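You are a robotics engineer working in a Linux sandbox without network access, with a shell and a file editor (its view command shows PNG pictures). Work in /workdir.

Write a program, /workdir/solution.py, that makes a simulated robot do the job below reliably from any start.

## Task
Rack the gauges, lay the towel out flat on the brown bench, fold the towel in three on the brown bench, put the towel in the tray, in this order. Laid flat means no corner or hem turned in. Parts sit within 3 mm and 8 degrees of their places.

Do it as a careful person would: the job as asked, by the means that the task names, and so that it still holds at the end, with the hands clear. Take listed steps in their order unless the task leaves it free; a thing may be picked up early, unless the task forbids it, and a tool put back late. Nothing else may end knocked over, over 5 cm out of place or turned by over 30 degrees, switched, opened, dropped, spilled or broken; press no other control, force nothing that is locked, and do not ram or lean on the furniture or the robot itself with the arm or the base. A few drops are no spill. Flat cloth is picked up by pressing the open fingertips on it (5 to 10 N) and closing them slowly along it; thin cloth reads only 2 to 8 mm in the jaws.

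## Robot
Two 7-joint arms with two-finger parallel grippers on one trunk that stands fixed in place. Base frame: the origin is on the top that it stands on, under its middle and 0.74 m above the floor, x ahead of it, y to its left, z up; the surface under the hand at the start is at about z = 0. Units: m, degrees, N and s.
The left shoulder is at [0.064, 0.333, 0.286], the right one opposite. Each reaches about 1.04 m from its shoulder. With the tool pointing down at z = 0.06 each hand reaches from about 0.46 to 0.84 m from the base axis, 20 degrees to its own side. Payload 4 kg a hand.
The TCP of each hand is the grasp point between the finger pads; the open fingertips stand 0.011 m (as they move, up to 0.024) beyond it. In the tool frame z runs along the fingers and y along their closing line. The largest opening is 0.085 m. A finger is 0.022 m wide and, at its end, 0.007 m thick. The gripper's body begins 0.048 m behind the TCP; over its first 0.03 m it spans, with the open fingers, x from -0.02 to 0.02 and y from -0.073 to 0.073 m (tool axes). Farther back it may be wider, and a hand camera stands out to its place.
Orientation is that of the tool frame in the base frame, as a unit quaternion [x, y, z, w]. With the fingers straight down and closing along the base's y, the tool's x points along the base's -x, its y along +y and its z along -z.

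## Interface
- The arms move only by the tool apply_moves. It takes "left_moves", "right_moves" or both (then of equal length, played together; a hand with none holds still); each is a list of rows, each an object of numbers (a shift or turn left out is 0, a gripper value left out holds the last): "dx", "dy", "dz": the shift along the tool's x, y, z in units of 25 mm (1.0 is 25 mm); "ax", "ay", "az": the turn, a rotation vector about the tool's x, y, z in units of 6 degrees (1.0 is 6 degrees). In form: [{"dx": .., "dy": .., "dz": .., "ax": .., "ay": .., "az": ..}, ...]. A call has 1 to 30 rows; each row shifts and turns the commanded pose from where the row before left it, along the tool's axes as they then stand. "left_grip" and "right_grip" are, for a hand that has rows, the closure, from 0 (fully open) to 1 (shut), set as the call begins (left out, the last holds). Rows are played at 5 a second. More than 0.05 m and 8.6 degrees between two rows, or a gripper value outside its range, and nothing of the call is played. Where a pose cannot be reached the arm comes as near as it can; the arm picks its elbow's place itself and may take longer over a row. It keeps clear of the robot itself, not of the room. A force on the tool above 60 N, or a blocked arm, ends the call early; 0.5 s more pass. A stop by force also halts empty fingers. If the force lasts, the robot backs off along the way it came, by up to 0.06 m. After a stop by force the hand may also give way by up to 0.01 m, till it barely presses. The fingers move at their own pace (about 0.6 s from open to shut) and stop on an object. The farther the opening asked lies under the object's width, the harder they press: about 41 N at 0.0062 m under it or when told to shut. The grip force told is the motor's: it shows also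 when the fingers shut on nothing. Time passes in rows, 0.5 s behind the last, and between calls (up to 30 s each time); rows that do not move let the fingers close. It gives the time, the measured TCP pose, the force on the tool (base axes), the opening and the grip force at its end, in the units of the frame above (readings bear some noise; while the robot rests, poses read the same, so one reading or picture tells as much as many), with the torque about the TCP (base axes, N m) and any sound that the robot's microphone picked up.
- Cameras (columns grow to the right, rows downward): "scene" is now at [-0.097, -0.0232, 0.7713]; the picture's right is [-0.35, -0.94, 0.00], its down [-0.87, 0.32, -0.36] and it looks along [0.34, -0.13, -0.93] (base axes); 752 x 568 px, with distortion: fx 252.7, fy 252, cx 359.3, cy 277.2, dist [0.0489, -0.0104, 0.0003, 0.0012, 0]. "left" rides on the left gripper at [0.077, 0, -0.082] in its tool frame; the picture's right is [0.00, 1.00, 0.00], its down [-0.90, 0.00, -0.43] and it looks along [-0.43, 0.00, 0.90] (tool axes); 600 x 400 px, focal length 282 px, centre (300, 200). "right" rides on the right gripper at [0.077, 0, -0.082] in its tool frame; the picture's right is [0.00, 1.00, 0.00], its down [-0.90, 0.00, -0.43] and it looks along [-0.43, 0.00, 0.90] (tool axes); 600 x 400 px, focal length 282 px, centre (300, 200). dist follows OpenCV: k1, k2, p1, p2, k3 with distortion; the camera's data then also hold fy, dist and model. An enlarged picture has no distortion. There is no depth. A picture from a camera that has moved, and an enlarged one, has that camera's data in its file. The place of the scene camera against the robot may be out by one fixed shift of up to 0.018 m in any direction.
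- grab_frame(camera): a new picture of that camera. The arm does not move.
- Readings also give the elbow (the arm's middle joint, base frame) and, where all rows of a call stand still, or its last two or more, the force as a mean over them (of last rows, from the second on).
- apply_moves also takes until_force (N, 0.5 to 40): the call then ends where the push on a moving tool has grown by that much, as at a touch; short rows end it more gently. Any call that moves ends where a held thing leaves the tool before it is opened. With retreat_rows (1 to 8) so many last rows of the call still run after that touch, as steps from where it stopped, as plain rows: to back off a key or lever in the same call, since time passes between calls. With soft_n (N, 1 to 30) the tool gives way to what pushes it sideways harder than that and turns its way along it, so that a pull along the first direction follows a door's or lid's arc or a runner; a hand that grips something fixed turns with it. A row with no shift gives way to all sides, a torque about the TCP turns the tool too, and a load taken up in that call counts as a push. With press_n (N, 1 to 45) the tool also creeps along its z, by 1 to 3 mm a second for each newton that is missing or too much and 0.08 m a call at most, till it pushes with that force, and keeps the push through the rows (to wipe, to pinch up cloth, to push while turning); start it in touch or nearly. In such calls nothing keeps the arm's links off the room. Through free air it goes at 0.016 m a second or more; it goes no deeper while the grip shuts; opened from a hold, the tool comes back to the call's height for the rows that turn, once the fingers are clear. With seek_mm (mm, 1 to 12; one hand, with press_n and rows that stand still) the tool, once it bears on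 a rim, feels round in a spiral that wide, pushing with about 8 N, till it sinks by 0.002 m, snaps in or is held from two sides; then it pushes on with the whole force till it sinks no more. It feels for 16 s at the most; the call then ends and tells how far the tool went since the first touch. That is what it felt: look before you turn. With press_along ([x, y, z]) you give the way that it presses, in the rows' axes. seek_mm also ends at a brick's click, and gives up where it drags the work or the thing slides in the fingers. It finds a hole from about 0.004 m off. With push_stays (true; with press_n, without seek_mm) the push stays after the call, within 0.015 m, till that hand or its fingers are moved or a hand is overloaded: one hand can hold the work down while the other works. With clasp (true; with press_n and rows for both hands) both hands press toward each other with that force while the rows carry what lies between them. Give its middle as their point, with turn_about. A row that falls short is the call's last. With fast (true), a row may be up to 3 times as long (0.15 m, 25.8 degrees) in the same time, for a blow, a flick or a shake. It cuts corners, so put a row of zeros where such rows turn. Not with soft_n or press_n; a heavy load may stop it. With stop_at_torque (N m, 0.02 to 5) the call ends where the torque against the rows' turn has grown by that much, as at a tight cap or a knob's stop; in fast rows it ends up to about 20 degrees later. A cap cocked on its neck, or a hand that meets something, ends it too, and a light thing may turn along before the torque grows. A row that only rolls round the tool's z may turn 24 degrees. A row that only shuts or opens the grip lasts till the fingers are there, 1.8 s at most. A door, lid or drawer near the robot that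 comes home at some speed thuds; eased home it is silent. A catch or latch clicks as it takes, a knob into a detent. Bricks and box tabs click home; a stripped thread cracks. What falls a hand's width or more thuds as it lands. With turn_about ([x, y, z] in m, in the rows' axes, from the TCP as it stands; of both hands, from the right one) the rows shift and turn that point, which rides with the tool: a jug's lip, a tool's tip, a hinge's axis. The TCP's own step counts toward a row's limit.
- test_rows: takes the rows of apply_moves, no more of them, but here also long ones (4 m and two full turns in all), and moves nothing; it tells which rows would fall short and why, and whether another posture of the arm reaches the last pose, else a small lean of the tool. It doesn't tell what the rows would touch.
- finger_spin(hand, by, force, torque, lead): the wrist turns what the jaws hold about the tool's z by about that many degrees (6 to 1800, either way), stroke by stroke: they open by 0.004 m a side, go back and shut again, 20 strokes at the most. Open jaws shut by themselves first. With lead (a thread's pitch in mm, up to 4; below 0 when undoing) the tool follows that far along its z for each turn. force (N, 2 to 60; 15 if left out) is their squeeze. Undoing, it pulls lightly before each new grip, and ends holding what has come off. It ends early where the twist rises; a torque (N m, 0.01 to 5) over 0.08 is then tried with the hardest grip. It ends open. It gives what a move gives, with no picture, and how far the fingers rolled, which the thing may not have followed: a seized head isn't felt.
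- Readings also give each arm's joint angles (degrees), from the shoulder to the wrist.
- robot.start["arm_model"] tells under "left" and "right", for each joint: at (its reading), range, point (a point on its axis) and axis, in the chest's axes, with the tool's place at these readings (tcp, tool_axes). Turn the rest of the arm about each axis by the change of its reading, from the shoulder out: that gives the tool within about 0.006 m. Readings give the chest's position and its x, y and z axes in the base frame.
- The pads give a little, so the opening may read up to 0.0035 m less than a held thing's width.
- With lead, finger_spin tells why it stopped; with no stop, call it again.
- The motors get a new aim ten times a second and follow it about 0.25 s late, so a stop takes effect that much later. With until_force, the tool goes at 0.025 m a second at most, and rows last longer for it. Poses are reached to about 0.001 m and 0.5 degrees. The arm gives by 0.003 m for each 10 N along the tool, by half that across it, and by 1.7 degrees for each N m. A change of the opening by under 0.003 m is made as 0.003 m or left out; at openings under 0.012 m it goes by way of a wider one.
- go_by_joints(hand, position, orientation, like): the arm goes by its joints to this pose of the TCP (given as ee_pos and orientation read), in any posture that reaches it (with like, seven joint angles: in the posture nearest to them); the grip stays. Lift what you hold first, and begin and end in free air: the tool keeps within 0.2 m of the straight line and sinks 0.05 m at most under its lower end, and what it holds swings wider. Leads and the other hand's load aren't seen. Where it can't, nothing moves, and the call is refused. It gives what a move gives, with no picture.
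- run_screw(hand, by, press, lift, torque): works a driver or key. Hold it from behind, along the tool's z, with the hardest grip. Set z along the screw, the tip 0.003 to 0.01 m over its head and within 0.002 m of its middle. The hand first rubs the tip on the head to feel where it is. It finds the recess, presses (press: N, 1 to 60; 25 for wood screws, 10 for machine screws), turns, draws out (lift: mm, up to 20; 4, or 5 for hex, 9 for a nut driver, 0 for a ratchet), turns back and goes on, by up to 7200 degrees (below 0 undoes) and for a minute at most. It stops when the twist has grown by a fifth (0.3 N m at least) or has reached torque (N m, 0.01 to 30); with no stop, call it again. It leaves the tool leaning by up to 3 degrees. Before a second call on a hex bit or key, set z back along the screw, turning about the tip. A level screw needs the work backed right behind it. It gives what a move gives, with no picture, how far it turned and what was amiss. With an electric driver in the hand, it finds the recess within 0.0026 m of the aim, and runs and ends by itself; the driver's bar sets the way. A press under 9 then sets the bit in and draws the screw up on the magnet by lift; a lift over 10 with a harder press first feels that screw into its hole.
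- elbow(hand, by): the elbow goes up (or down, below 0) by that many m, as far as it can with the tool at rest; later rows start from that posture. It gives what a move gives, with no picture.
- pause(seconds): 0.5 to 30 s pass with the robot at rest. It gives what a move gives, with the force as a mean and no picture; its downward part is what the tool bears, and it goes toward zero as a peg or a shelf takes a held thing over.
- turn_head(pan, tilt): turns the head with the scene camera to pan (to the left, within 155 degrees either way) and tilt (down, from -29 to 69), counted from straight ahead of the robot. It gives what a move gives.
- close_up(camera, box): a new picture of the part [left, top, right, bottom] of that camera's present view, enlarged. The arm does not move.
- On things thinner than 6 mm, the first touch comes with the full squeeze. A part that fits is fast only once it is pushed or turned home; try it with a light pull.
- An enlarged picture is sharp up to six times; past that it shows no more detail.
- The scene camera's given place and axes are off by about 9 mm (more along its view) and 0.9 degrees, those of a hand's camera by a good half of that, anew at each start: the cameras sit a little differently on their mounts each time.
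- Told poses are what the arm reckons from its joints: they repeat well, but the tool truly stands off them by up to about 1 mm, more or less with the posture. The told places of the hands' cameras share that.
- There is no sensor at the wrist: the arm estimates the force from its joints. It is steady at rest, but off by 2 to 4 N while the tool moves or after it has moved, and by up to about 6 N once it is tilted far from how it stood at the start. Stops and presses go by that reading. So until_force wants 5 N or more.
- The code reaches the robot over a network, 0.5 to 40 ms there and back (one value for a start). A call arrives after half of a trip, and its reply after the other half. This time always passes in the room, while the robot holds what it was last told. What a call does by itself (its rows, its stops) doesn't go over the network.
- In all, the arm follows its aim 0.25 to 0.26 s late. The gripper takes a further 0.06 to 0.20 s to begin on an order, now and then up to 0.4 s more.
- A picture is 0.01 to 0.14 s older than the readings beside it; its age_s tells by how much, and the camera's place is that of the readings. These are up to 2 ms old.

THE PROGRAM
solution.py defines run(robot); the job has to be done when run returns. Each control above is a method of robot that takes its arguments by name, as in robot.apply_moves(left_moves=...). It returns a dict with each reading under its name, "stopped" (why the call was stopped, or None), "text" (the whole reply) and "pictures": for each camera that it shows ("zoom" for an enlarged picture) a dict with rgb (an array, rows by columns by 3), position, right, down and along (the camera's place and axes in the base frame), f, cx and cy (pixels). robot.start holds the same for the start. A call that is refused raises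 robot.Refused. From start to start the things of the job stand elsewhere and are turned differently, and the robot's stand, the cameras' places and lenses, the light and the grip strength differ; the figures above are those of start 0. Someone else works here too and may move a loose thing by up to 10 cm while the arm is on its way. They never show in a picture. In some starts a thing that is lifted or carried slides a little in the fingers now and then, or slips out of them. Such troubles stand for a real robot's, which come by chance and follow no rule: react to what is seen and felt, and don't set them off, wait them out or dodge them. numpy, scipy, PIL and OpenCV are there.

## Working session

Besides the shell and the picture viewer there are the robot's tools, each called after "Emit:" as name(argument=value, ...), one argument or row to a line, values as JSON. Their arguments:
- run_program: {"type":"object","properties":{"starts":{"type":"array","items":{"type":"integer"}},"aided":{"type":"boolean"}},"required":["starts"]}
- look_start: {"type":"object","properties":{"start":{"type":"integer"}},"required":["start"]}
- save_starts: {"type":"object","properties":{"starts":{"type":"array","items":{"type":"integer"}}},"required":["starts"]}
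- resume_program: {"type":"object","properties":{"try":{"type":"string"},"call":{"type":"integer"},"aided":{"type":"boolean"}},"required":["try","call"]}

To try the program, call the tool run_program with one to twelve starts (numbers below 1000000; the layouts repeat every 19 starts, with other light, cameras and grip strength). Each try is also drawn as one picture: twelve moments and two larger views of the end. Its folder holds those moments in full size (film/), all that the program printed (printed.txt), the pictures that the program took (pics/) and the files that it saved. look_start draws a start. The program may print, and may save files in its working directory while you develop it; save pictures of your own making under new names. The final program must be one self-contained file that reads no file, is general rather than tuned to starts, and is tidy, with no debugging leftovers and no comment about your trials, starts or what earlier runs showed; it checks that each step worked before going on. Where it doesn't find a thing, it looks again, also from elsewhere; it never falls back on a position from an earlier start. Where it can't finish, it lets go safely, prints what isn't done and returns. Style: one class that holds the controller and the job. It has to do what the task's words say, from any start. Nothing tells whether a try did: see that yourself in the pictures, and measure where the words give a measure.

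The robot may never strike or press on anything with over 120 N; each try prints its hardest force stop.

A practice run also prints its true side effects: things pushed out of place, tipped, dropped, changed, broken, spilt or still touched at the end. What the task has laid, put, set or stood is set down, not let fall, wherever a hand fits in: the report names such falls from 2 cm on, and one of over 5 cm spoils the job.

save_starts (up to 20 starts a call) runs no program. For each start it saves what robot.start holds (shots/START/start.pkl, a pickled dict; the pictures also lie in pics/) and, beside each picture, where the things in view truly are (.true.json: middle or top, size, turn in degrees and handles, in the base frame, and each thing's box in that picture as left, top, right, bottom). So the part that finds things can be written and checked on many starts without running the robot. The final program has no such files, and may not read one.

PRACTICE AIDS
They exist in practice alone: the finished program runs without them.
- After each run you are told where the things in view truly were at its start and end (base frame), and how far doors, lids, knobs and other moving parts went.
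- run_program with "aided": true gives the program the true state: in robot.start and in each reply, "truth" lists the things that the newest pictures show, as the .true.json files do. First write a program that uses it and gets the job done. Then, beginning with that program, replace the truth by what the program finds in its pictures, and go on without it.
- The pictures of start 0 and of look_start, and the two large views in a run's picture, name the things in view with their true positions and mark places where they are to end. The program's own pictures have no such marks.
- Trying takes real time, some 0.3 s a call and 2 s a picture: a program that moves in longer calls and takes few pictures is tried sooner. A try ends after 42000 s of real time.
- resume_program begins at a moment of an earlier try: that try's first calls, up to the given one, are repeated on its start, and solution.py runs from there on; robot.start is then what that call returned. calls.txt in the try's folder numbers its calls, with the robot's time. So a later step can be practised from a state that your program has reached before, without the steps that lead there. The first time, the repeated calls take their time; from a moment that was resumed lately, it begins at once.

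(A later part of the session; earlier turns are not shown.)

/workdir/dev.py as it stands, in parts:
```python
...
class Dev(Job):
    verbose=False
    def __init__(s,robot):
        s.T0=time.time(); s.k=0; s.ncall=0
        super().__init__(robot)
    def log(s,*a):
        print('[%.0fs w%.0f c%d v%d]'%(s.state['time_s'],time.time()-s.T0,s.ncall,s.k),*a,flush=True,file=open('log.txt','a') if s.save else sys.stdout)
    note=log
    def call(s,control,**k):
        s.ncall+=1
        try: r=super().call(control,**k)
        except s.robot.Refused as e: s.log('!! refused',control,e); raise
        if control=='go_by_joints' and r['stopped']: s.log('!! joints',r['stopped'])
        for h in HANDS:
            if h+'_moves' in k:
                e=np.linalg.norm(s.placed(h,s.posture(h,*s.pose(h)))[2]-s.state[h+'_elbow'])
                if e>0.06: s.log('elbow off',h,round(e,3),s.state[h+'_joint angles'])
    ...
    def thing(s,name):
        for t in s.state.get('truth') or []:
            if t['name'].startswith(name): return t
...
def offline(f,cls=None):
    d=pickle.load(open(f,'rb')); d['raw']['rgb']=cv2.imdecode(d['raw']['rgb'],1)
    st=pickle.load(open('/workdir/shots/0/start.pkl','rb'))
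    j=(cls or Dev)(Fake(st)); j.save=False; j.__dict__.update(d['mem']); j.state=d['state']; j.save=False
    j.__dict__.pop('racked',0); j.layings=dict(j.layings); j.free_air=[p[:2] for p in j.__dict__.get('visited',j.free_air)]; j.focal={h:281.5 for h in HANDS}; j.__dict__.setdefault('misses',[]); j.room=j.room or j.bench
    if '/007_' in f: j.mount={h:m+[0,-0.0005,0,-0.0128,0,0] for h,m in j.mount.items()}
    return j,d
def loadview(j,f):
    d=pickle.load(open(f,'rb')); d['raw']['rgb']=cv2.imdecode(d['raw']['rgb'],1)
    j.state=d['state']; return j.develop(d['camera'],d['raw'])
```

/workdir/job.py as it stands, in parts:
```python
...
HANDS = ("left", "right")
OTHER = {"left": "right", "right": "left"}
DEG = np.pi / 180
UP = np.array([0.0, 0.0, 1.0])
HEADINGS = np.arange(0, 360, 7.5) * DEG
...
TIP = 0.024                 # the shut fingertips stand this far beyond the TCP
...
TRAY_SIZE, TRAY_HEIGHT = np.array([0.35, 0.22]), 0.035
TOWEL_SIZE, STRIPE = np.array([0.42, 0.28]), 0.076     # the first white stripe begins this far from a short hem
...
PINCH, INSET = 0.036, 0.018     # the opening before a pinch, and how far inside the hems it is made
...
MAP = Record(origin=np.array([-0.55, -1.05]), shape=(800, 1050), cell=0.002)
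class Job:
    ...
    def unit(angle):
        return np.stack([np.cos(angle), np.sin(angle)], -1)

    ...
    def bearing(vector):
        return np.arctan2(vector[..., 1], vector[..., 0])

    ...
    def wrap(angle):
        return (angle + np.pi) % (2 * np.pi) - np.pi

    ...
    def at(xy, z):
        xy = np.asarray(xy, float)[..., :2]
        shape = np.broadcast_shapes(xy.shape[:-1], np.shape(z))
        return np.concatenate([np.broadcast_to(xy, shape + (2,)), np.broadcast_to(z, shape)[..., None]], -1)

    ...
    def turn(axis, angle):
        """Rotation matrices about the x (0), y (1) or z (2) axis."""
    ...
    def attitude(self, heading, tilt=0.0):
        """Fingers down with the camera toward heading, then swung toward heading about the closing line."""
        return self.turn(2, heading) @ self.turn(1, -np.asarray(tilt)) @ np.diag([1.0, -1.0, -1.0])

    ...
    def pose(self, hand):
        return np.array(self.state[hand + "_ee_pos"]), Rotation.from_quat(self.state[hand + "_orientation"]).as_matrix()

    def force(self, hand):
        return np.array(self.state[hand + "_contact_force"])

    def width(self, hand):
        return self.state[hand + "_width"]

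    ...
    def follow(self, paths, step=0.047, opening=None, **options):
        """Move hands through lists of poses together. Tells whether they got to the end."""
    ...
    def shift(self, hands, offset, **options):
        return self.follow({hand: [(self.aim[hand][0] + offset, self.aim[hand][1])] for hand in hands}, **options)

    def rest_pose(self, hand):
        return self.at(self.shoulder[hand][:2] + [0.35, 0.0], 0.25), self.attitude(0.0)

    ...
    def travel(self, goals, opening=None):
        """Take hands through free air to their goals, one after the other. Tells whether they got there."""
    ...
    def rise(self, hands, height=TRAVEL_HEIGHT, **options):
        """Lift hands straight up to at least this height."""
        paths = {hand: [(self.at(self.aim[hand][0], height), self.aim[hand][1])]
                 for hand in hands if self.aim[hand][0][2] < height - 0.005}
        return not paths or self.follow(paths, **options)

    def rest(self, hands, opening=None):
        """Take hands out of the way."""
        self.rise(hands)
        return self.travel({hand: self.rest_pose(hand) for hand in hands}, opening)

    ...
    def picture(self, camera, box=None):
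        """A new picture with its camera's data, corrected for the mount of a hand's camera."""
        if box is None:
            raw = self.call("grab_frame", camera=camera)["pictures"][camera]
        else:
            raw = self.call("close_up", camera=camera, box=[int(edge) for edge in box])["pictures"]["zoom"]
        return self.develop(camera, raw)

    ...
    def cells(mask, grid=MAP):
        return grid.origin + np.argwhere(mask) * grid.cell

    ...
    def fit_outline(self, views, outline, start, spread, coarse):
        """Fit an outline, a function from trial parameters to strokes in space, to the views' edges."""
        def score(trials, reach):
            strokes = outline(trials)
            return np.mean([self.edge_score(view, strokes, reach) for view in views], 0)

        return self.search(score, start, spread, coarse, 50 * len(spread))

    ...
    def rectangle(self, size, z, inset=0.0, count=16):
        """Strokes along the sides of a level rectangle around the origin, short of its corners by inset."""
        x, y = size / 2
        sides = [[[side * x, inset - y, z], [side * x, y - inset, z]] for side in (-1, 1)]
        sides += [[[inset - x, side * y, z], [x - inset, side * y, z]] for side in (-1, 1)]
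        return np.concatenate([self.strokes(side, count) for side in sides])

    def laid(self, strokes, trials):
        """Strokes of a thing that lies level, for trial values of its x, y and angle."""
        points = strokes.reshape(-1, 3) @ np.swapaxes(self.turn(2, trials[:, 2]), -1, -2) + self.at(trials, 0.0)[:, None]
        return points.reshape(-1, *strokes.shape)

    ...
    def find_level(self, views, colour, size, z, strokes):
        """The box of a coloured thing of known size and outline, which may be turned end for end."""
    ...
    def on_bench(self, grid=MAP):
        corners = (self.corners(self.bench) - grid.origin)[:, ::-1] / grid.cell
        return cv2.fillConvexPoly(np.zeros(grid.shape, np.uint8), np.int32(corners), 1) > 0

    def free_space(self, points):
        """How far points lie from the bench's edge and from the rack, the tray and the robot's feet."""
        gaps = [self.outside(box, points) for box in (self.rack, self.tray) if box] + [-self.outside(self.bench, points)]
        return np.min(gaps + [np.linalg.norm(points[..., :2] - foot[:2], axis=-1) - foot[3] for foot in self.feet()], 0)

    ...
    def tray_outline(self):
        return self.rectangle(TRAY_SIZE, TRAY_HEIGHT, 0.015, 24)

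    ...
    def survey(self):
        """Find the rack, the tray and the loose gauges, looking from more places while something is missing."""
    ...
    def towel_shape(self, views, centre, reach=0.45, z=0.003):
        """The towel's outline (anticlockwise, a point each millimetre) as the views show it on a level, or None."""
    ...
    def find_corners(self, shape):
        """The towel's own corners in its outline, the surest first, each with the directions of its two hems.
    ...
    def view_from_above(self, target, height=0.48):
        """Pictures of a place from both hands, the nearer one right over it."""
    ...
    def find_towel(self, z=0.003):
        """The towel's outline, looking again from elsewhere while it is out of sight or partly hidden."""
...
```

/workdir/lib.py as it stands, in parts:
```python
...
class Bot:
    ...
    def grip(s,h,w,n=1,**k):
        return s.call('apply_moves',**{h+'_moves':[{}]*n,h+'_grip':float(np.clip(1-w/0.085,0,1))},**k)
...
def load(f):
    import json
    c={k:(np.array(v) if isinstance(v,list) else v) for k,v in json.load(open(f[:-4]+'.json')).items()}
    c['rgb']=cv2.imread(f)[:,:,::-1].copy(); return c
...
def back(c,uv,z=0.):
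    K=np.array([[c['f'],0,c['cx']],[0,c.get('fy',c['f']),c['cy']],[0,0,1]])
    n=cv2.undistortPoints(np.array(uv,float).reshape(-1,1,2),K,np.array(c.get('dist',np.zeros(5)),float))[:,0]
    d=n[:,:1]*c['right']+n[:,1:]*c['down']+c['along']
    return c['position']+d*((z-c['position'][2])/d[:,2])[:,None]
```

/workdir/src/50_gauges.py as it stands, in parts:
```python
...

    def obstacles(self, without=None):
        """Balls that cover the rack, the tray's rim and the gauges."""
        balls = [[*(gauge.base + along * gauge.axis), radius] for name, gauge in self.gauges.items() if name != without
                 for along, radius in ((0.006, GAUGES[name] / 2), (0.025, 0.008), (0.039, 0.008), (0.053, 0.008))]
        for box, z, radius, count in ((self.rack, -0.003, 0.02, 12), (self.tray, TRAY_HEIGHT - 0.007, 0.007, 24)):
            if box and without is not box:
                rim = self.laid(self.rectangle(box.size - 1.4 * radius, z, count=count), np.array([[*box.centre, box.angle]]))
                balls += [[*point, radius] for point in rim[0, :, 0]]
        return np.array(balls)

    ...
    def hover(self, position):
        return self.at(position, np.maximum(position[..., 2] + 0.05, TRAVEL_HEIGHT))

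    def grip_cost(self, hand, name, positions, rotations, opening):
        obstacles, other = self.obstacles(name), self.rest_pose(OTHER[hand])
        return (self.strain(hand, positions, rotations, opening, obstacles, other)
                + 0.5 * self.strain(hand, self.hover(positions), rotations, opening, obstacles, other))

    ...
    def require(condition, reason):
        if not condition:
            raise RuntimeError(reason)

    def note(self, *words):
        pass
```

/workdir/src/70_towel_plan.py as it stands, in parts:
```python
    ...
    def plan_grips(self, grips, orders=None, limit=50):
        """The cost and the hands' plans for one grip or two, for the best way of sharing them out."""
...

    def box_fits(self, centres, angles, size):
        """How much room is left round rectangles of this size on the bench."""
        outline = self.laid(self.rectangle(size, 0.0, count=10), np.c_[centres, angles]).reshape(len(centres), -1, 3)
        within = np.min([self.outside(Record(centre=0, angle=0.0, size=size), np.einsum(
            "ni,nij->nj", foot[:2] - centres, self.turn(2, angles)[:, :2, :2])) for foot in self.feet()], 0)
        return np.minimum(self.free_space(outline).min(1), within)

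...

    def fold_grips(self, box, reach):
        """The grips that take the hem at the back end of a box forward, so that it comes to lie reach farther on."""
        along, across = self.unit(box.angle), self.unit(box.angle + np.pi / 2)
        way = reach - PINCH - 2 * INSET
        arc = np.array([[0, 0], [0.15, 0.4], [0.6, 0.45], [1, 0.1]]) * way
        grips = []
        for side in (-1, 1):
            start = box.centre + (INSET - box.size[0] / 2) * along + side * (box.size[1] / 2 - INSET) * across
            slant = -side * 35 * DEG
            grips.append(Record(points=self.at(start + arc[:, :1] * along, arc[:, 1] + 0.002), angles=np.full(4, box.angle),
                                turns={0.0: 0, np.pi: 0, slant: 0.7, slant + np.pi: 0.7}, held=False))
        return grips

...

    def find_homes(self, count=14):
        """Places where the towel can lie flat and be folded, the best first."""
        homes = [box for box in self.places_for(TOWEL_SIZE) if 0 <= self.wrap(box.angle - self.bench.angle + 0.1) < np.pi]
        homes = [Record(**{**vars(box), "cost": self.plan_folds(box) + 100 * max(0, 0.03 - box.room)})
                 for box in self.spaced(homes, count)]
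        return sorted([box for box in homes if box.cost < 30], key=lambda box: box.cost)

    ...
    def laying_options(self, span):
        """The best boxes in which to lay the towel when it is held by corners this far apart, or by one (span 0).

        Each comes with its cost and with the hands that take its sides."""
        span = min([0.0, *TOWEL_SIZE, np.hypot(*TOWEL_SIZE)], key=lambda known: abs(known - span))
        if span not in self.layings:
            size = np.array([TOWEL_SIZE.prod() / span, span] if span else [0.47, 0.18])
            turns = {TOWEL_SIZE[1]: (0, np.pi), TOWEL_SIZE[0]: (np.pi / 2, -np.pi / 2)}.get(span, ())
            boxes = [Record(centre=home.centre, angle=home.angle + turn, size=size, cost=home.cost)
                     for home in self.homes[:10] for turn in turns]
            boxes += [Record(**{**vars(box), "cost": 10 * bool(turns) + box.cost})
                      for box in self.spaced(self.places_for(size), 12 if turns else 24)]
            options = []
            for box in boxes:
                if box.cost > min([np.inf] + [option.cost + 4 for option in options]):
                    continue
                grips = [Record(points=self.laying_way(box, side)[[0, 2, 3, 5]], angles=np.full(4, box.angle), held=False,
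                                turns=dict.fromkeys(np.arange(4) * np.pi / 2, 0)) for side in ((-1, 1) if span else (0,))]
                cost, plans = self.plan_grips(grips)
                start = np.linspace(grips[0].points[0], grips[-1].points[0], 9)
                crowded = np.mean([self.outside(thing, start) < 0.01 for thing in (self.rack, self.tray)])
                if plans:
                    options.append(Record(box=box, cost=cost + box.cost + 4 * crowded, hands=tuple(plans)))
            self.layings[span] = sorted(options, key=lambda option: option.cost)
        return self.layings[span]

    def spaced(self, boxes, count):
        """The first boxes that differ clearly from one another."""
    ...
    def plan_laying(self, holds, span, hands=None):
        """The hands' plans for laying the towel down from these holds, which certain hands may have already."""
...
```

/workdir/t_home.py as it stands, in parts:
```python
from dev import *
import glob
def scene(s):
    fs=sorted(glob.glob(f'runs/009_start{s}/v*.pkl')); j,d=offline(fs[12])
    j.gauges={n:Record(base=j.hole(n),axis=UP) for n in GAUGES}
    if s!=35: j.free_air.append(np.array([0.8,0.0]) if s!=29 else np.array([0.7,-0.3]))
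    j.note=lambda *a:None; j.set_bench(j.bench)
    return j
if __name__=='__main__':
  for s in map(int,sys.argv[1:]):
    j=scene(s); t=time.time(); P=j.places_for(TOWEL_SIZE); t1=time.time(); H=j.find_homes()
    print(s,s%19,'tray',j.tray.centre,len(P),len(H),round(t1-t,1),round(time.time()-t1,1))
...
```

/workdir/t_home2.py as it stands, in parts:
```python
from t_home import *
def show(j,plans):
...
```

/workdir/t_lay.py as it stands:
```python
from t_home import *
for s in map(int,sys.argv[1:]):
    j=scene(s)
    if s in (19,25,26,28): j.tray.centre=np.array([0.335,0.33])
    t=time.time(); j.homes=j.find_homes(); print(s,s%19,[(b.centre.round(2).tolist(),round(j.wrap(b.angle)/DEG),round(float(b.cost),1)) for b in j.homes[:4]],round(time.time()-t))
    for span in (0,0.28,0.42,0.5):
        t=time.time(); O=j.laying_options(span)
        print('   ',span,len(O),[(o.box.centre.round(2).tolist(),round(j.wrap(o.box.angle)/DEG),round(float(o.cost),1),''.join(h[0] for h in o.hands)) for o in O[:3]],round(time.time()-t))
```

```bash
cd /workdir && python3 - <<'E'
s=open('src/70_towel_plan.py').read()
a=s.index("    def box_fits("); b=s.index("    def fold_grips(")
s=s[:a]+'''    def box_fits(self, centres, angles, size, taper=0.0):
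        """How much room is left round rectangles of this size on the bench, which may narrow toward the back."""
        strokes = self.rectangle(size, 0.0, count=10)
        strokes[..., 1] *= 1 - taper * (0.5 - strokes[..., 0] / size[0])
        outline = self.laid(strokes, np.c_[centres, angles]).reshape(len(centres), strokes.size // 3, 3)
        return np.minimum(self.free_space(outline).min(1), self.free_space(centres) - 0.3 * size.min())

    def places_for(self, size, taper=0.0):
        """Rectangles of this size that fit on the bench, the handiest first; their angles run over a full turn."""
        centres = self.cells(self.on_bench() & (np.indices(MAP.shape) % 6 == 0).all(0))
        centres = centres[(self.free_space(centres) > size.min() / 2) & (centres[:, 0] > 0.2) & (np.abs(centres[:, 1]) < 0.35)]
        angles = np.tile(self.bench.angle + HEADINGS[::2], len(centres))
        centres = np.repeat(centres, len(HEADINGS[::2]), 0)
        room = self.box_fits(centres, angles, size, taper)
        corners = self.laid(self.rectangle(size, 0.0, count=1), np.c_[centres, angles])[:, :2, :, :2]
        reach = np.array([np.linalg.norm(corners - self.shoulder[hand][:2], axis=-1) for hand in HANDS])
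        cost = (40 * (np.maximum(0, np.abs(reach - 0.48) - 0.15) ** 2).sum((0, 2, 3))
                + 15 * np.maximum(0, 0.2 - corners[..., 0]).sum((1, 2)) + 60 * np.maximum(0, 0.03 - room))
        return [Record(centre=centres[index], angle=angles[index], size=size, cost=cost[index], room=room[index])
                for index in np.argsort(cost) if room[index] > 0.006]

'''+s[b:]
s=s.replace("self.spaced(self.places_for(size), 12 if turns else 24)","self.spaced(self.places_for(size, 0.6 * (span > TOWEL_SIZE[0])), 12 if turns else 24)")
s=s.replace("100 * max(0, 0.03 - box.room)","100 * max(0, 0.025 - box.room)").replace("def find_homes(self, count=14)","def find_homes(self, count=24)")
open('src/70_towel_plan.py','w').write(s)
E
cat > src/80_towel.py <<'E'

    # ------------------------------------------------------------------ moving the tray

    def find_tray(self):
        """Look where the tray is now."""
        tray = self.tray and self.find_level(self.view_from_above(self.tray.centre), "blue", TRAY_SIZE, TRAY_HEIGHT, self.tray_outline())
        self.tray = tray
        if not tray:
            self.survey()
        self.require(self.tray, "the tray isn't in sight")

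    def plan_sliding(self, offset):
        """The cost, the hand and its best pose on the tray's rim for sliding the tray by an offset."""
        rim = self.laid(self.rectangle(TRAY_SIZE - 0.003, TRAY_HEIGHT + 0.005, 0.05, 6), np.array([[*self.tray.centre, self.tray.angle]]))[0]
        points = rim.mean(1)[:, None, None]
        headings = self.bearing(rim[:, 1] - rim[:, 0])[:, None, None] + np.array([[0], [np.pi]])
        tilts = np.array([0, -15, 15, -30, 30]) * DEG
        rotations = self.attitude(headings, tilts)
        positions = points + 0.012 * (-UP - rotations[..., 2])
        way = self.unit(self.bearing(offset))
        arms = points[..., :2] - self.tray.centre
        base = tilts ** 2 + 12 * np.abs(arms @ [way[1], -way[0]]) - 2 * arms @ way
        options = []
        for hand in HANDS:
            cost = base + sum(self.grip_cost(hand, self.tray, positions + self.at(share * offset, 0.0), rotations, 0.04)
                              for share in (0, 0.5, 1))
            best = np.unravel_index(cost.argmin(), cost.shape)
            options.append((cost[best], hand, (positions[best], rotations[best])))
        return min(options, key=lambda option: option[0])

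    def slide_tray(self, goal):
        """Slide the tray by its rim until its centre is at goal. Tells whether it is."""
        for _ in range(4):
            offset, expected = goal - self.tray.centre, self.tray
            if np.linalg.norm(offset) < 0.015:
                return True
            cost, hand, (position, rotation) = self.plan_sliding(offset)
            self.note("slide", hand, offset, round(cost, 1), position)
            self.rest([OTHER[hand]])
            if cost < 50 and self.rise([hand]) and self.travel({hand: (self.hover(position), rotation)}, 0.04):
                fit, _ = self.fit_outline([self.picture(hand)], lambda trials: self.laid(self.tray_outline(), trials),
                                          [*expected.centre, expected.angle], [0.004, 0.004, 0.015], 0.003)
                self.note("tray", fit[:2] - expected.centre, _)
                self.follow({hand: [(position + 0.035 * UP, rotation)]})
                if self.follow({hand: [(position, rotation)]}, until_force=8):
                    self.hold([hand], opening=0.0)
                    self.note("rim", self.width(hand), self.force(hand))
                    if 0.001 < self.width(hand) < 0.008:
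                        self.shift([hand], self.at(offset, 0.001), step=0.02)
                    self.note("slid", self.width(hand), self.force(hand))
                    self.hold([hand], opening=0.04)
            self.tray = Record(**{**vars(expected), "centre": (expected.centre + goal) / 2})
            self.find_tray()
        return np.linalg.norm(goal - self.tray.centre) < 0.03

    def make_room(self):
        """Find where the towel can be laid and folded; if the tray leaves no room for that, slide it aside."""
        self.homes = self.find_homes()
        if self.homes and self.homes[0].cost < 4.5:
            return
        self.find_tray()
        tray, options = self.tray, []
        for offset in np.array(list(product(np.arange(-0.06, 0.1, 0.03), np.arange(-0.25, 0.26, 0.05)))):
            self.tray = None
            way = tray.centre + np.outer(np.linspace(0.2, 1, 5), offset)
            if self.box_fits(way, np.full(len(way), tray.angle), TRAY_SIZE).min() > 0.008:
                self.tray = Record(**{**vars(tray), "centre": way[-1]})
                options += [(box.cost + 4 * np.linalg.norm(offset), offset) for box in self.places_for(TOWEL_SIZE + [0.06, 0.0])[:1]]
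        self.tray = tray
        for _, offset in sorted(options, key=lambda option: option[0]):
            if self.plan_sliding(offset)[0] < 20:
                self.tray_home = tray.centre
                self.slide_tray(tray.centre + offset)
                self.homes = self.find_homes()
                break
        self.require(self.homes, "there is no room to lay the towel flat")

    # ------------------------------------------------------------------ handling the towel

    def holds_cloth(self, hand):
        return 0.0012 < self.width(hand) < 0.035

    def follow_plans(self, plans, first, last=None, **options):
        return self.follow({hand: list(zip(*plan.poses))[first:last] for hand, plan in plans.items()}, **options)

    def let_go(self, hands):
        """Open the fingers and lift them clear."""
        self.hold(hands, 2, opening=0.045)
        self.shift(hands, 0.04 * UP, step=0.02)
        self.rise(hands)

    def sight_pinch(self, hand, plan, tip):
        """Correct a plan by a look at the corner under the hand. Tells whether the towel still lies as it did."""
        view = self.picture(hand)
        shape = self.towel_shape([view], plan.grip.points[0], 0.15)
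        if not shape or tip is None:
            return bool(shape) and cv2.pointPolygonTest(np.float32(shape.outline), plan.grip.points[0, :2].tolist(), False) > 0
        offset = min([corner.tip - tip for corner in self.find_corners(shape)], key=np.linalg.norm, default=np.ones(2))
        self.note("sight", hand, offset)
        if np.linalg.norm(offset) > 0.018:
            return np.linalg.norm(shape.outline - tip, axis=1).min() < 0.008
        plan.poses[0][:, :2] += offset
        return True

    def pinch(self, plans, tips, opening=PINCH):
        """Pinch the towel where the hands' plans begin, near these corners' tips. Tells whether all hands hold it."""
        hands = list(plans)
        self.rise(HANDS)
        goals = {hand: self.rest_pose(hand) for hand in HANDS}
        goals.update({hand: (self.hover(plan.poses[0][0]), plan.poses[1][0]) for hand, plan in plans.items()})
        if not (self.travel(goals, opening) or self.rest(HANDS) and self.travel(goals, opening)):
            return False
        if not all(self.sight_pinch(hand, plan, tip) for (hand, plan), tip in zip(plans.items(), tips)):
            return False
        clear = 0.075 if any(tip is None for tip in tips) else 0.016
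        self.follow({hand: [(plan.poses[0][0] + clear * UP, plan.poses[1][0])] for hand, plan in plans.items()}, step=0.04)
        for hand, plan in plans.items():
            self.follow({hand: [(plan.poses[0][0] - 0.012 * UP, plan.poses[1][0])]}, until_force=5)
        self.note("touch", [(self.pose(hand)[0] - plan.poses[0][0], self.force(hand)) for hand, plan in plans.items()])
        self.hold(hands, 4, opening=0.0, press_n=7)
        self.shift(hands, 0.012 * UP, step=0.012, opening=0.0)
        self.note("pinched", [(self.width(hand), self.state[hand + "_grasp_force"]) for hand in hands])
        if all(map(self.holds_cloth, hands)):
            return True
        self.let_go(hands)
        return False

    def stretch(self, plans, key):
        """Draw two hands apart until the towel is taut between them, taking on the attitudes of their plans' key."""
        first, second = (self.aim[hand][0] for hand in plans)
        span = np.linalg.norm(second - first)
        ways = dict(zip(plans, np.outer((-1, 1), (second - first) / span)))
        self.follow({hand: [(self.aim[hand][0], plan.poses[1][key])] for hand, plan in plans.items()})
        self.follow({hand: [(self.aim[hand][0] + way * (0.52 - span) / 2, self.aim[hand][1])] for hand, way in ways.items()},
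                    step=0.0048, until_force=7)
        self.note("taut", [self.force(hand) for hand in plans], self.state["stopped"])
        self.follow({hand: [(self.aim[hand][0] - 0.004 * way, self.aim[hand][1])] for hand, way in ways.items()})

    def fingertips(self, hand):
        return self.aim[hand][0] + TIP * self.aim[hand][1][:, 2]

    def lay_down(self, hands):
        """Lay the towel down from where these hands hold it, drawing it out behind them, and let go."""
        points = [self.fingertips(hand) for hand in hands]
        span = np.linalg.norm(points[-1] - points[0])
        holds = []
        for hand, point, other in zip(hands, points, points[::-1]):
            angle = self.bearing(other - point) if span else self.bearing(self.aim[hand][1][:, 1])
            holds.append(Record(point=point, angle=angle, turns={self.bearing(self.aim[hand][1][:, 1]) - angle: 0}, held=True))
        laying = self.plan_laying(holds, span and span + 2 * INSET + 0.012, hands)
        self.note("span", span)
        if laying:
            plans = laying.plans
            if span:
                first, second = (plan.poses[0] + TIP * plan.poses[1][..., 2] for plan in plans.values())
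                excess = (second - first) * (1 - span / np.linalg.norm(second - first, axis=1, keepdims=True)) / 2
                for plan, side in zip(plans.values(), (1, -1)):
                    plan.poses[0][:] += side * excess
            self.follow_plans(plans, 2, step=0.035)
            self.heap = self.corners(laying.box)
        holding = [hand for hand in hands if self.holds_cloth(hand)]
        self.note("laid", [(self.width(hand), self.force(hand)) for hand in hands], [self.aim[hand][0] for hand in hands])
        if len(holding) < len(hands) and holding and self.fingertips(holding[0])[2] > 0.1:
            self.rest([OTHER[holding[0]]], 0.045)
            return self.lay_down(holding)
        if holding and (height := min(self.fingertips(hand)[2] for hand in holding)) > 0.04:
            self.shift(holding, (0.03 - height) * UP, until_force=8)
        self.let_go(hands)

    def corner_hold(self, corner, hem=None):
        """A hold near a corner, with the direction of one of its hems, or else the one into the cloth."""
        angle = corner.inward if hem is None else corner.hems[hem]
        slant = self.wrap(corner.inward - angle)
        turns = {slant: 0, slant - np.pi / 4: 0.4, slant + np.pi / 4: 0.4}
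        return Record(point=self.at(corner.tip + 1.4 * INSET * self.unit(corner.inward), 0.002), angle=angle, held=False,
                      turns={turn + flip: cost for turn, cost in turns.items() for flip in (0, np.pi)}, tip=corner.tip)

    def spreading_choices(self, shape):
        """Holds by which the towel may be lifted to spread it, each with the span expected; the most promising first."""
        choices = []
        for pair in combinations([corner for corner in shape.corners if corner.score > 0.25], 2):
            distance, heading = np.linalg.norm(pair[1].tip - pair[0].tip), self.bearing(pair[1].tip - pair[0].tip)
            if distance > TOWEL_SIZE[0] + 0.015:
                ways = [((None, None), np.hypot(*TOWEL_SIZE), 2.0)]
            else:
                ways = []
                for hems, span in product(product((0, 1), repeat=2), TOWEL_SIZE[TOWEL_SIZE > distance - 0.015]):
                    errors = self.wrap(np.array([pair[0].hems[hems[0]], pair[1].hems[hems[1]] + np.pi]) - heading)
                    clashes = sum(corner.long is not None and (corner.long == hem) != (span == TOWEL_SIZE[0])
                                  for corner, hem in zip(pair, hems))
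                    ways.append((hems, span, 0.4 * (errors ** 2).sum() + 1.5 * clashes + 2 * (span - distance)))
            hems, span, doubt = min(ways, key=lambda way: way[2])
            choices.append((doubt - np.log(pair[0].score * pair[1].score), span, list(map(self.corner_hold, pair, hems))))
        choices += [(3.5 - np.log(corner.score), 0.0, [self.corner_hold(corner)]) for corner in shape.corners]
        inner = shape.cells[np.linalg.norm(shape.cells[:, None] - shape.outline[::5], axis=-1).min(1) > 0.015]
        for point in self.random.permutation(inner)[:6]:
            hold = Record(point=self.at(point, 0.002), angle=self.bearing(shape.box.centre - point), held=False, tip=None,
                          turns=dict.fromkeys(np.arange(8) * np.pi / 4, 0))
            choices.append((8 - 10 * np.linalg.norm(point - shape.box.centre), 0.0, [hold]))
        return sorted(choices, key=lambda choice: choice[0] + 0.8 * self.random.random())

    def spread_towel(self, shape):
        """Lift the towel by two corners, or else by one, and lay it down drawn out."""
        for doubt, span, holds in self.spreading_choices(shape):
            self.note("choice", round(doubt, 1), span, [hold.point[:2] for hold in holds])
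            if laying := self.plan_laying(holds, span):
                break
        else:
            raise RuntimeError("no hand can take the towel where it lies")
        plans = laying.plans
        if self.pinch(plans, [holds[index].tip for index in laying.order]):
            if self.follow_plans(plans, 1, 5, step=0.04) and len(plans) == 2:
                self.stretch(plans, 5)
            holding = [hand for hand in plans if self.holds_cloth(hand)]
            self.rest([hand for hand in plans if hand not in holding], 0.045)
            if holding:
                self.lay_down(holding)

    def fold_end(self, box, reach):
        """Fold the hem at the back end of a box forward by reach. Tells whether it was carried all the way."""
        grips = self.fold_grips(box, reach)
        cost, plans = self.plan_grips(grips)
        self.note("fold", round(cost, 1), plans and [(hand, plan.turn) for hand, plan in plans.items()])
        if not (plans and self.pinch(plans, self.corners(box)[[3, 2]])):
            return False
        self.follow_plans(plans, 1, step=0.025)
        carried = all(map(self.holds_cloth, plans))
        self.let_go(list(plans))
        return carried

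    def extent(self, shape, angle):
        """The box at this angle round an outline."""
        axes = self.turn(2, angle)[:2, :2]
        low, high = np.percentile(shape.outline @ axes, [4, 96], axis=0)
        return Record(centre=axes @ (low + high) / 2, angle=angle, size=high - low)

    def fold_towel(self, shape):
        """Fold the flat towel in three, one end over the other."""
        box = self.extent(shape, shape.box.angle)
        self.fold_end(box, 2 * box.size[0] / 3 - 0.008)
        box = self.extent(self.find_towel(), box.angle + np.pi)
        self.note("after one", box)
        self.fold_end(box, box.size[0] - 0.006)
        shape = self.find_towel(0.008)
        self.note("after two", self.extent(shape, box.angle))
        return shape
E
python3 - <<'E'
s=open('/workdir/dev.py').read()
s=s.replace("    note=log\n","""    def note(s,*a):
        s.log(*a)
        t=s.thing('towel') if a[0]=='towel' else None
        if t: s.log('   TRUE',t.get('lies_open'),t.get('top_z'),t.get('own_corners'))
""")
open('/workdir/dev.py','w').write(s)
s=open('/workdir/src/50_gauges.py').read()
s=s.replace("if box and without is not box:","if box and without is not box:").replace('''    def obstacles(self, without=None):
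        """Balls that cover the rack, the tray's rim and the gauges."""''','''    def obstacles(self, without=None):
        """Balls that cover the rack, the tray's rim and the gauges, without the tray or the gauge of that name."""''')
open('/workdir/src/50_gauges.py','w').write(s)
E
./build.sh; python3 t_lay.py 20 22 | cut -c1-200; cat > t_dry.py <<'E'
# dry run of the planning on saved pictures
from t_home import *
from t_home2 import show
for s in map(int,sys.argv[1:]):
    fs=sorted(glob.glob(f'runs/009_start{s}/v*.pkl'))[-4:]; fs=[f for f in fs if pickle.load(open(f,'rb'))['who'].startswith('run')]
    j=scene(s); j.heap=offline(fs[-1])[0].heap; vs=[loadview(j,f) for f in fs]; j.note=lambda *a:print('  ',*a)
    j.find_tray=lambda:None
    def sl(goal): print('slide',j.tray.centre,goal,j.plan_sliding(goal-j.tray.centre)[:2]); j.tray=Record(**{**vars(j.tray),'centre':goal})
    j.slide_tray=sl; t=time.time(); j.make_room(); print(s,'room',round(time.time()-t),j.homes[0])
    sh=j.towel_shape(vs,j.heap.mean(0)); sh.corners=j.find_corners(sh)
    def pinch(plans,tips): print('PINCH',tips,round(time.time()-t)); (show(j,plans) if s==22 else 0); return False
    j.pinch=pinch; t=time.time(); j.spread_towel(sh)
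E
python3 t_dry.py 19 20 22 25 26 2>&1 | cut -c1-200
```

```text
20 1 [([0.3, 0.15], 90, 0.4), ([0.35, 0.15], 90, 0.5), ([0.3, 0.15], -105, 0.8), ([0.28, 0.17], 90, 1.4)] 6
    0 22 [([0.4, -0.01], 90, 1.2, 'r'), ([0.4, 0.03], 90, 1.2, 'r'), ([0.4, -0.01], -90, 1.3, 'l')] 2
    0.28 15 [([0.35, 0.15], 90, 1.8, 'rl'), ([0.3, 0.15], 90, 2.2, 'rl'), ([0.35, 0.15], -90, 2.4, 'rl')] 3
    0.42 15 [([0.3, 0.15], -180, 0.8, 'lr'), ([0.35, 0.15], -180, 0.9, 'lr'), ([0.3, 0.15], 165, 1.1, 'lr')] 3
    0.5 23 [([0.37, 0.05], 0, 2.7, 'rl'), ([0.37, 0.09], 0, 2.9, 'rl'), ([0.37, 0.01], -165, 3.3, 'lr')] 3
22 3 [([0.27, 0.19], 90, 3.9), ([0.27, 0.14], -165, 5.0), ([0.28, 0.19], -105, 6.4)] 4
    0 22 [([0.4, -0.01], 90, 1.2, 'r'), ([0.4, 0.03], 90, 1.2, 'r'), ([0.4, -0.01], -90, 1.3, 'l')] 3
    0.28 4 [([0.27, 0.14], -165, 6.0, 'lr'), ([0.27, 0.19], 90, 6.0, 'rl'), ([0.28, 0.19], 75, 8.5, 'rl')] 1
    0.42 4 [([0.27, 0.19], -180, 4.4, 'lr'), ([0.27, 0.14], 105, 6.0, 'rl'), ([0.28, 0.19], 165, 6.8, 'lr')] 1
    0.5 24 [([0.4, 0.01], -180, 3.1, 'lr'), ([0.37, 0.1], 0, 3.2, 'rl'), ([0.4, -0.03], -180, 3.2, 'lr')] 5
slide [0.2657 0.1135] [0.2957 0.3135] (np.float64(0.08844974243222506), 'left')
19 room 10 namespace(centre=array([ 0.302, -0.054]), angle=np.float64(4.451601607193598), size=array([0.42, 0.28]), cost=np.float64(0.31023754327429814), room=np.float64(0.027764686235469557))
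   choice 6.0 0.0 [array([ 0.1838, -0.0382])]
   laying 0.0 (['right'], array([ 0.338, -0.126]), -75) 3.2
PINCH [array([ 0.1625, -0.0246])] 3
20 room 6 namespace(centre=array([0.302, 0.15 ]), angle=np.float64(1.5724398820974768), size=array([0.42, 0.28]), cost=np.float64(0.44545884443506417), room=np.float64(0.03056432018285768))
   choice 1.8 0.28 [array([0.4724, 0.2564]), array([0.3697, 0.0782])]
   laying 0.28 (['right', 'left'], array([0.35, 0.15]), 90) 3.7
PINCH [array([0.4937, 0.2699]), array([0.3778, 0.0544])] 4
22 room 3 namespace(centre=array([0.266, 0.186]), angle=np.float64(1.5717888581949562), size=array([0.42, 0.28]), cost=np.float64(3.9363142852023802), room=np.float64(0.01632672143976408))
   choice 0.9 0.28 [array([0.4112, 0.2514]), array([0.2205, 0.2888])]
   laying 0.28 (['left', 'right'], array([0.266, 0.138]), -165) 8.7
PINCH [array([0.4356, 0.2579]), array([0.2085, 0.311 ])] 2
left 1.24 turn 45
    [0.411 0.251 0.026] [ 0.  0. -1.] [-13.  36. 123.   0.  22.  62.] clr 0.059 ovh -0.241
    [0.411 0.251 0.16 ] [ 0.  0. -1.] [-13.  18. 115.   0.  47.  62.] clr 0.022 ovh -0.241
    [0.462 0.276 0.437] [ 0.2   0.21 -0.96] [-19.   6.  78.  15.  88.  26.] clr 0.064 ovh -0.180
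    [0.504 0.326 0.48 ] [ 0.25  0.06 -0.97] [ -3.   8.  67.   4.  90. -16.] clr 0.093 ovh -0.135
    [0.512 0.321 0.483] [ 0.25 -0.15 -0.96] [  6.  10.  66. -10.  91. -55.] clr 0.093 ovh -0.147
    [0.51  0.329 0.483] [ 0.25 -0.15 -0.96] [  7.  10.  66. -10.  91. -54.] clr 0.093 ovh -0.150
    [0.51  0.329 0.433] [ 0.25 -0.15 -0.96] [  7.   8.  77. -10.  81. -53.] clr 0.093 ovh -0.150
    [0.429 0.302 0.378] [ 0.  0. -1.] [ -4.   8.  85.   0.  87. -64.] clr 0.093 ovh -0.206
    [0.259 0.251 0.202] [-0.25  0.15 -0.96] [-24.   9. 122.   2.  67. -85.] clr 0.060 ovh -0.236
    [0.115 0.204 0.053] [-0.37  0.47 -0.8 ] [ -58.   39.  131.   -5.   47. -117.] clr 0.026 ovh -0.250
    [0.077 0.194 0.038] [-0.37  0.47 -0.8 ] [ -65.   42.  133.  -12.   42. -118.] clr 0.026 ovh -0.246
right 2.5 turn -1
    [0.219 0.283 0.028] [ 0.07  0.25 -0.97] [76. 51. 83. -1. 30.  3.] clr 0.036 ovh -0.197
    [0.226 0.281 0.167] [-0.21  0.32 -0.92] [ 66.  42.  75.  24.  52. -23.] clr 0.022 ovh -0.187
    [0.259 0.224 0.435] [-0.07  0.49 -0.87] [ 61.  20.  66.  19.  70. -40.] clr 0.064 ovh -0.165
    [0.394 0.138 0.483] [ 0.15  0.25 -0.96] [ 54.  28.  40.   1.  95. -94.] clr 0.093 ovh -0.170
    [0.562 0.107 0.48 ] [ 0.48  0.13 -0.87] [  48.   35.   34.  -16.   86. -149.] clr 0.093 ovh -0.138
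    [0.565 0.098 0.48 ] [ 0.48  0.13 -0.87] [  48.   34.   35.  -16.   85. -149.] clr 0.093 ovh -0.136
    [0.565 0.098 0.43 ] [ 0.48  0.13 -0.87] [  48.   31.   49.  -17.   74. -146.] clr 0.093 ovh -0.136
    [0.483 0.076 0.38 ] [ 0.25  0.06 -0.97] [  48.   29.   56.   -8.   82. -146.] clr 0.093 ovh -0.170
    [0.32  0.032 0.199] [-0.25 -0.06 -0.97] [  49.   33.   84.    9.   76. -149.] clr 0.060 ovh -0.173
    [ 0.183 -0.005  0.045] [-0.68 -0.18 -0.71] [  49.   54.   94.   25.   73. -162.] clr 0.026 ovh -0.187
    [ 0.145 -0.015  0.03 ] [-0.68 -0.18 -0.71] [  51.   54.  101.   28.   66. -164.] clr 0.026 ovh -0.188
Traceback (most recent call last):
  File "/workdir/t_dry.py", line 6, in <module>
    j=scene(s); j.heap=offline(fs[-1])[0].heap; vs=[loadview(j,f) for f in fs]; j.note=lambda *a:print('  ',*a)
                               ~~^^^^
IndexError: list index out of range
```

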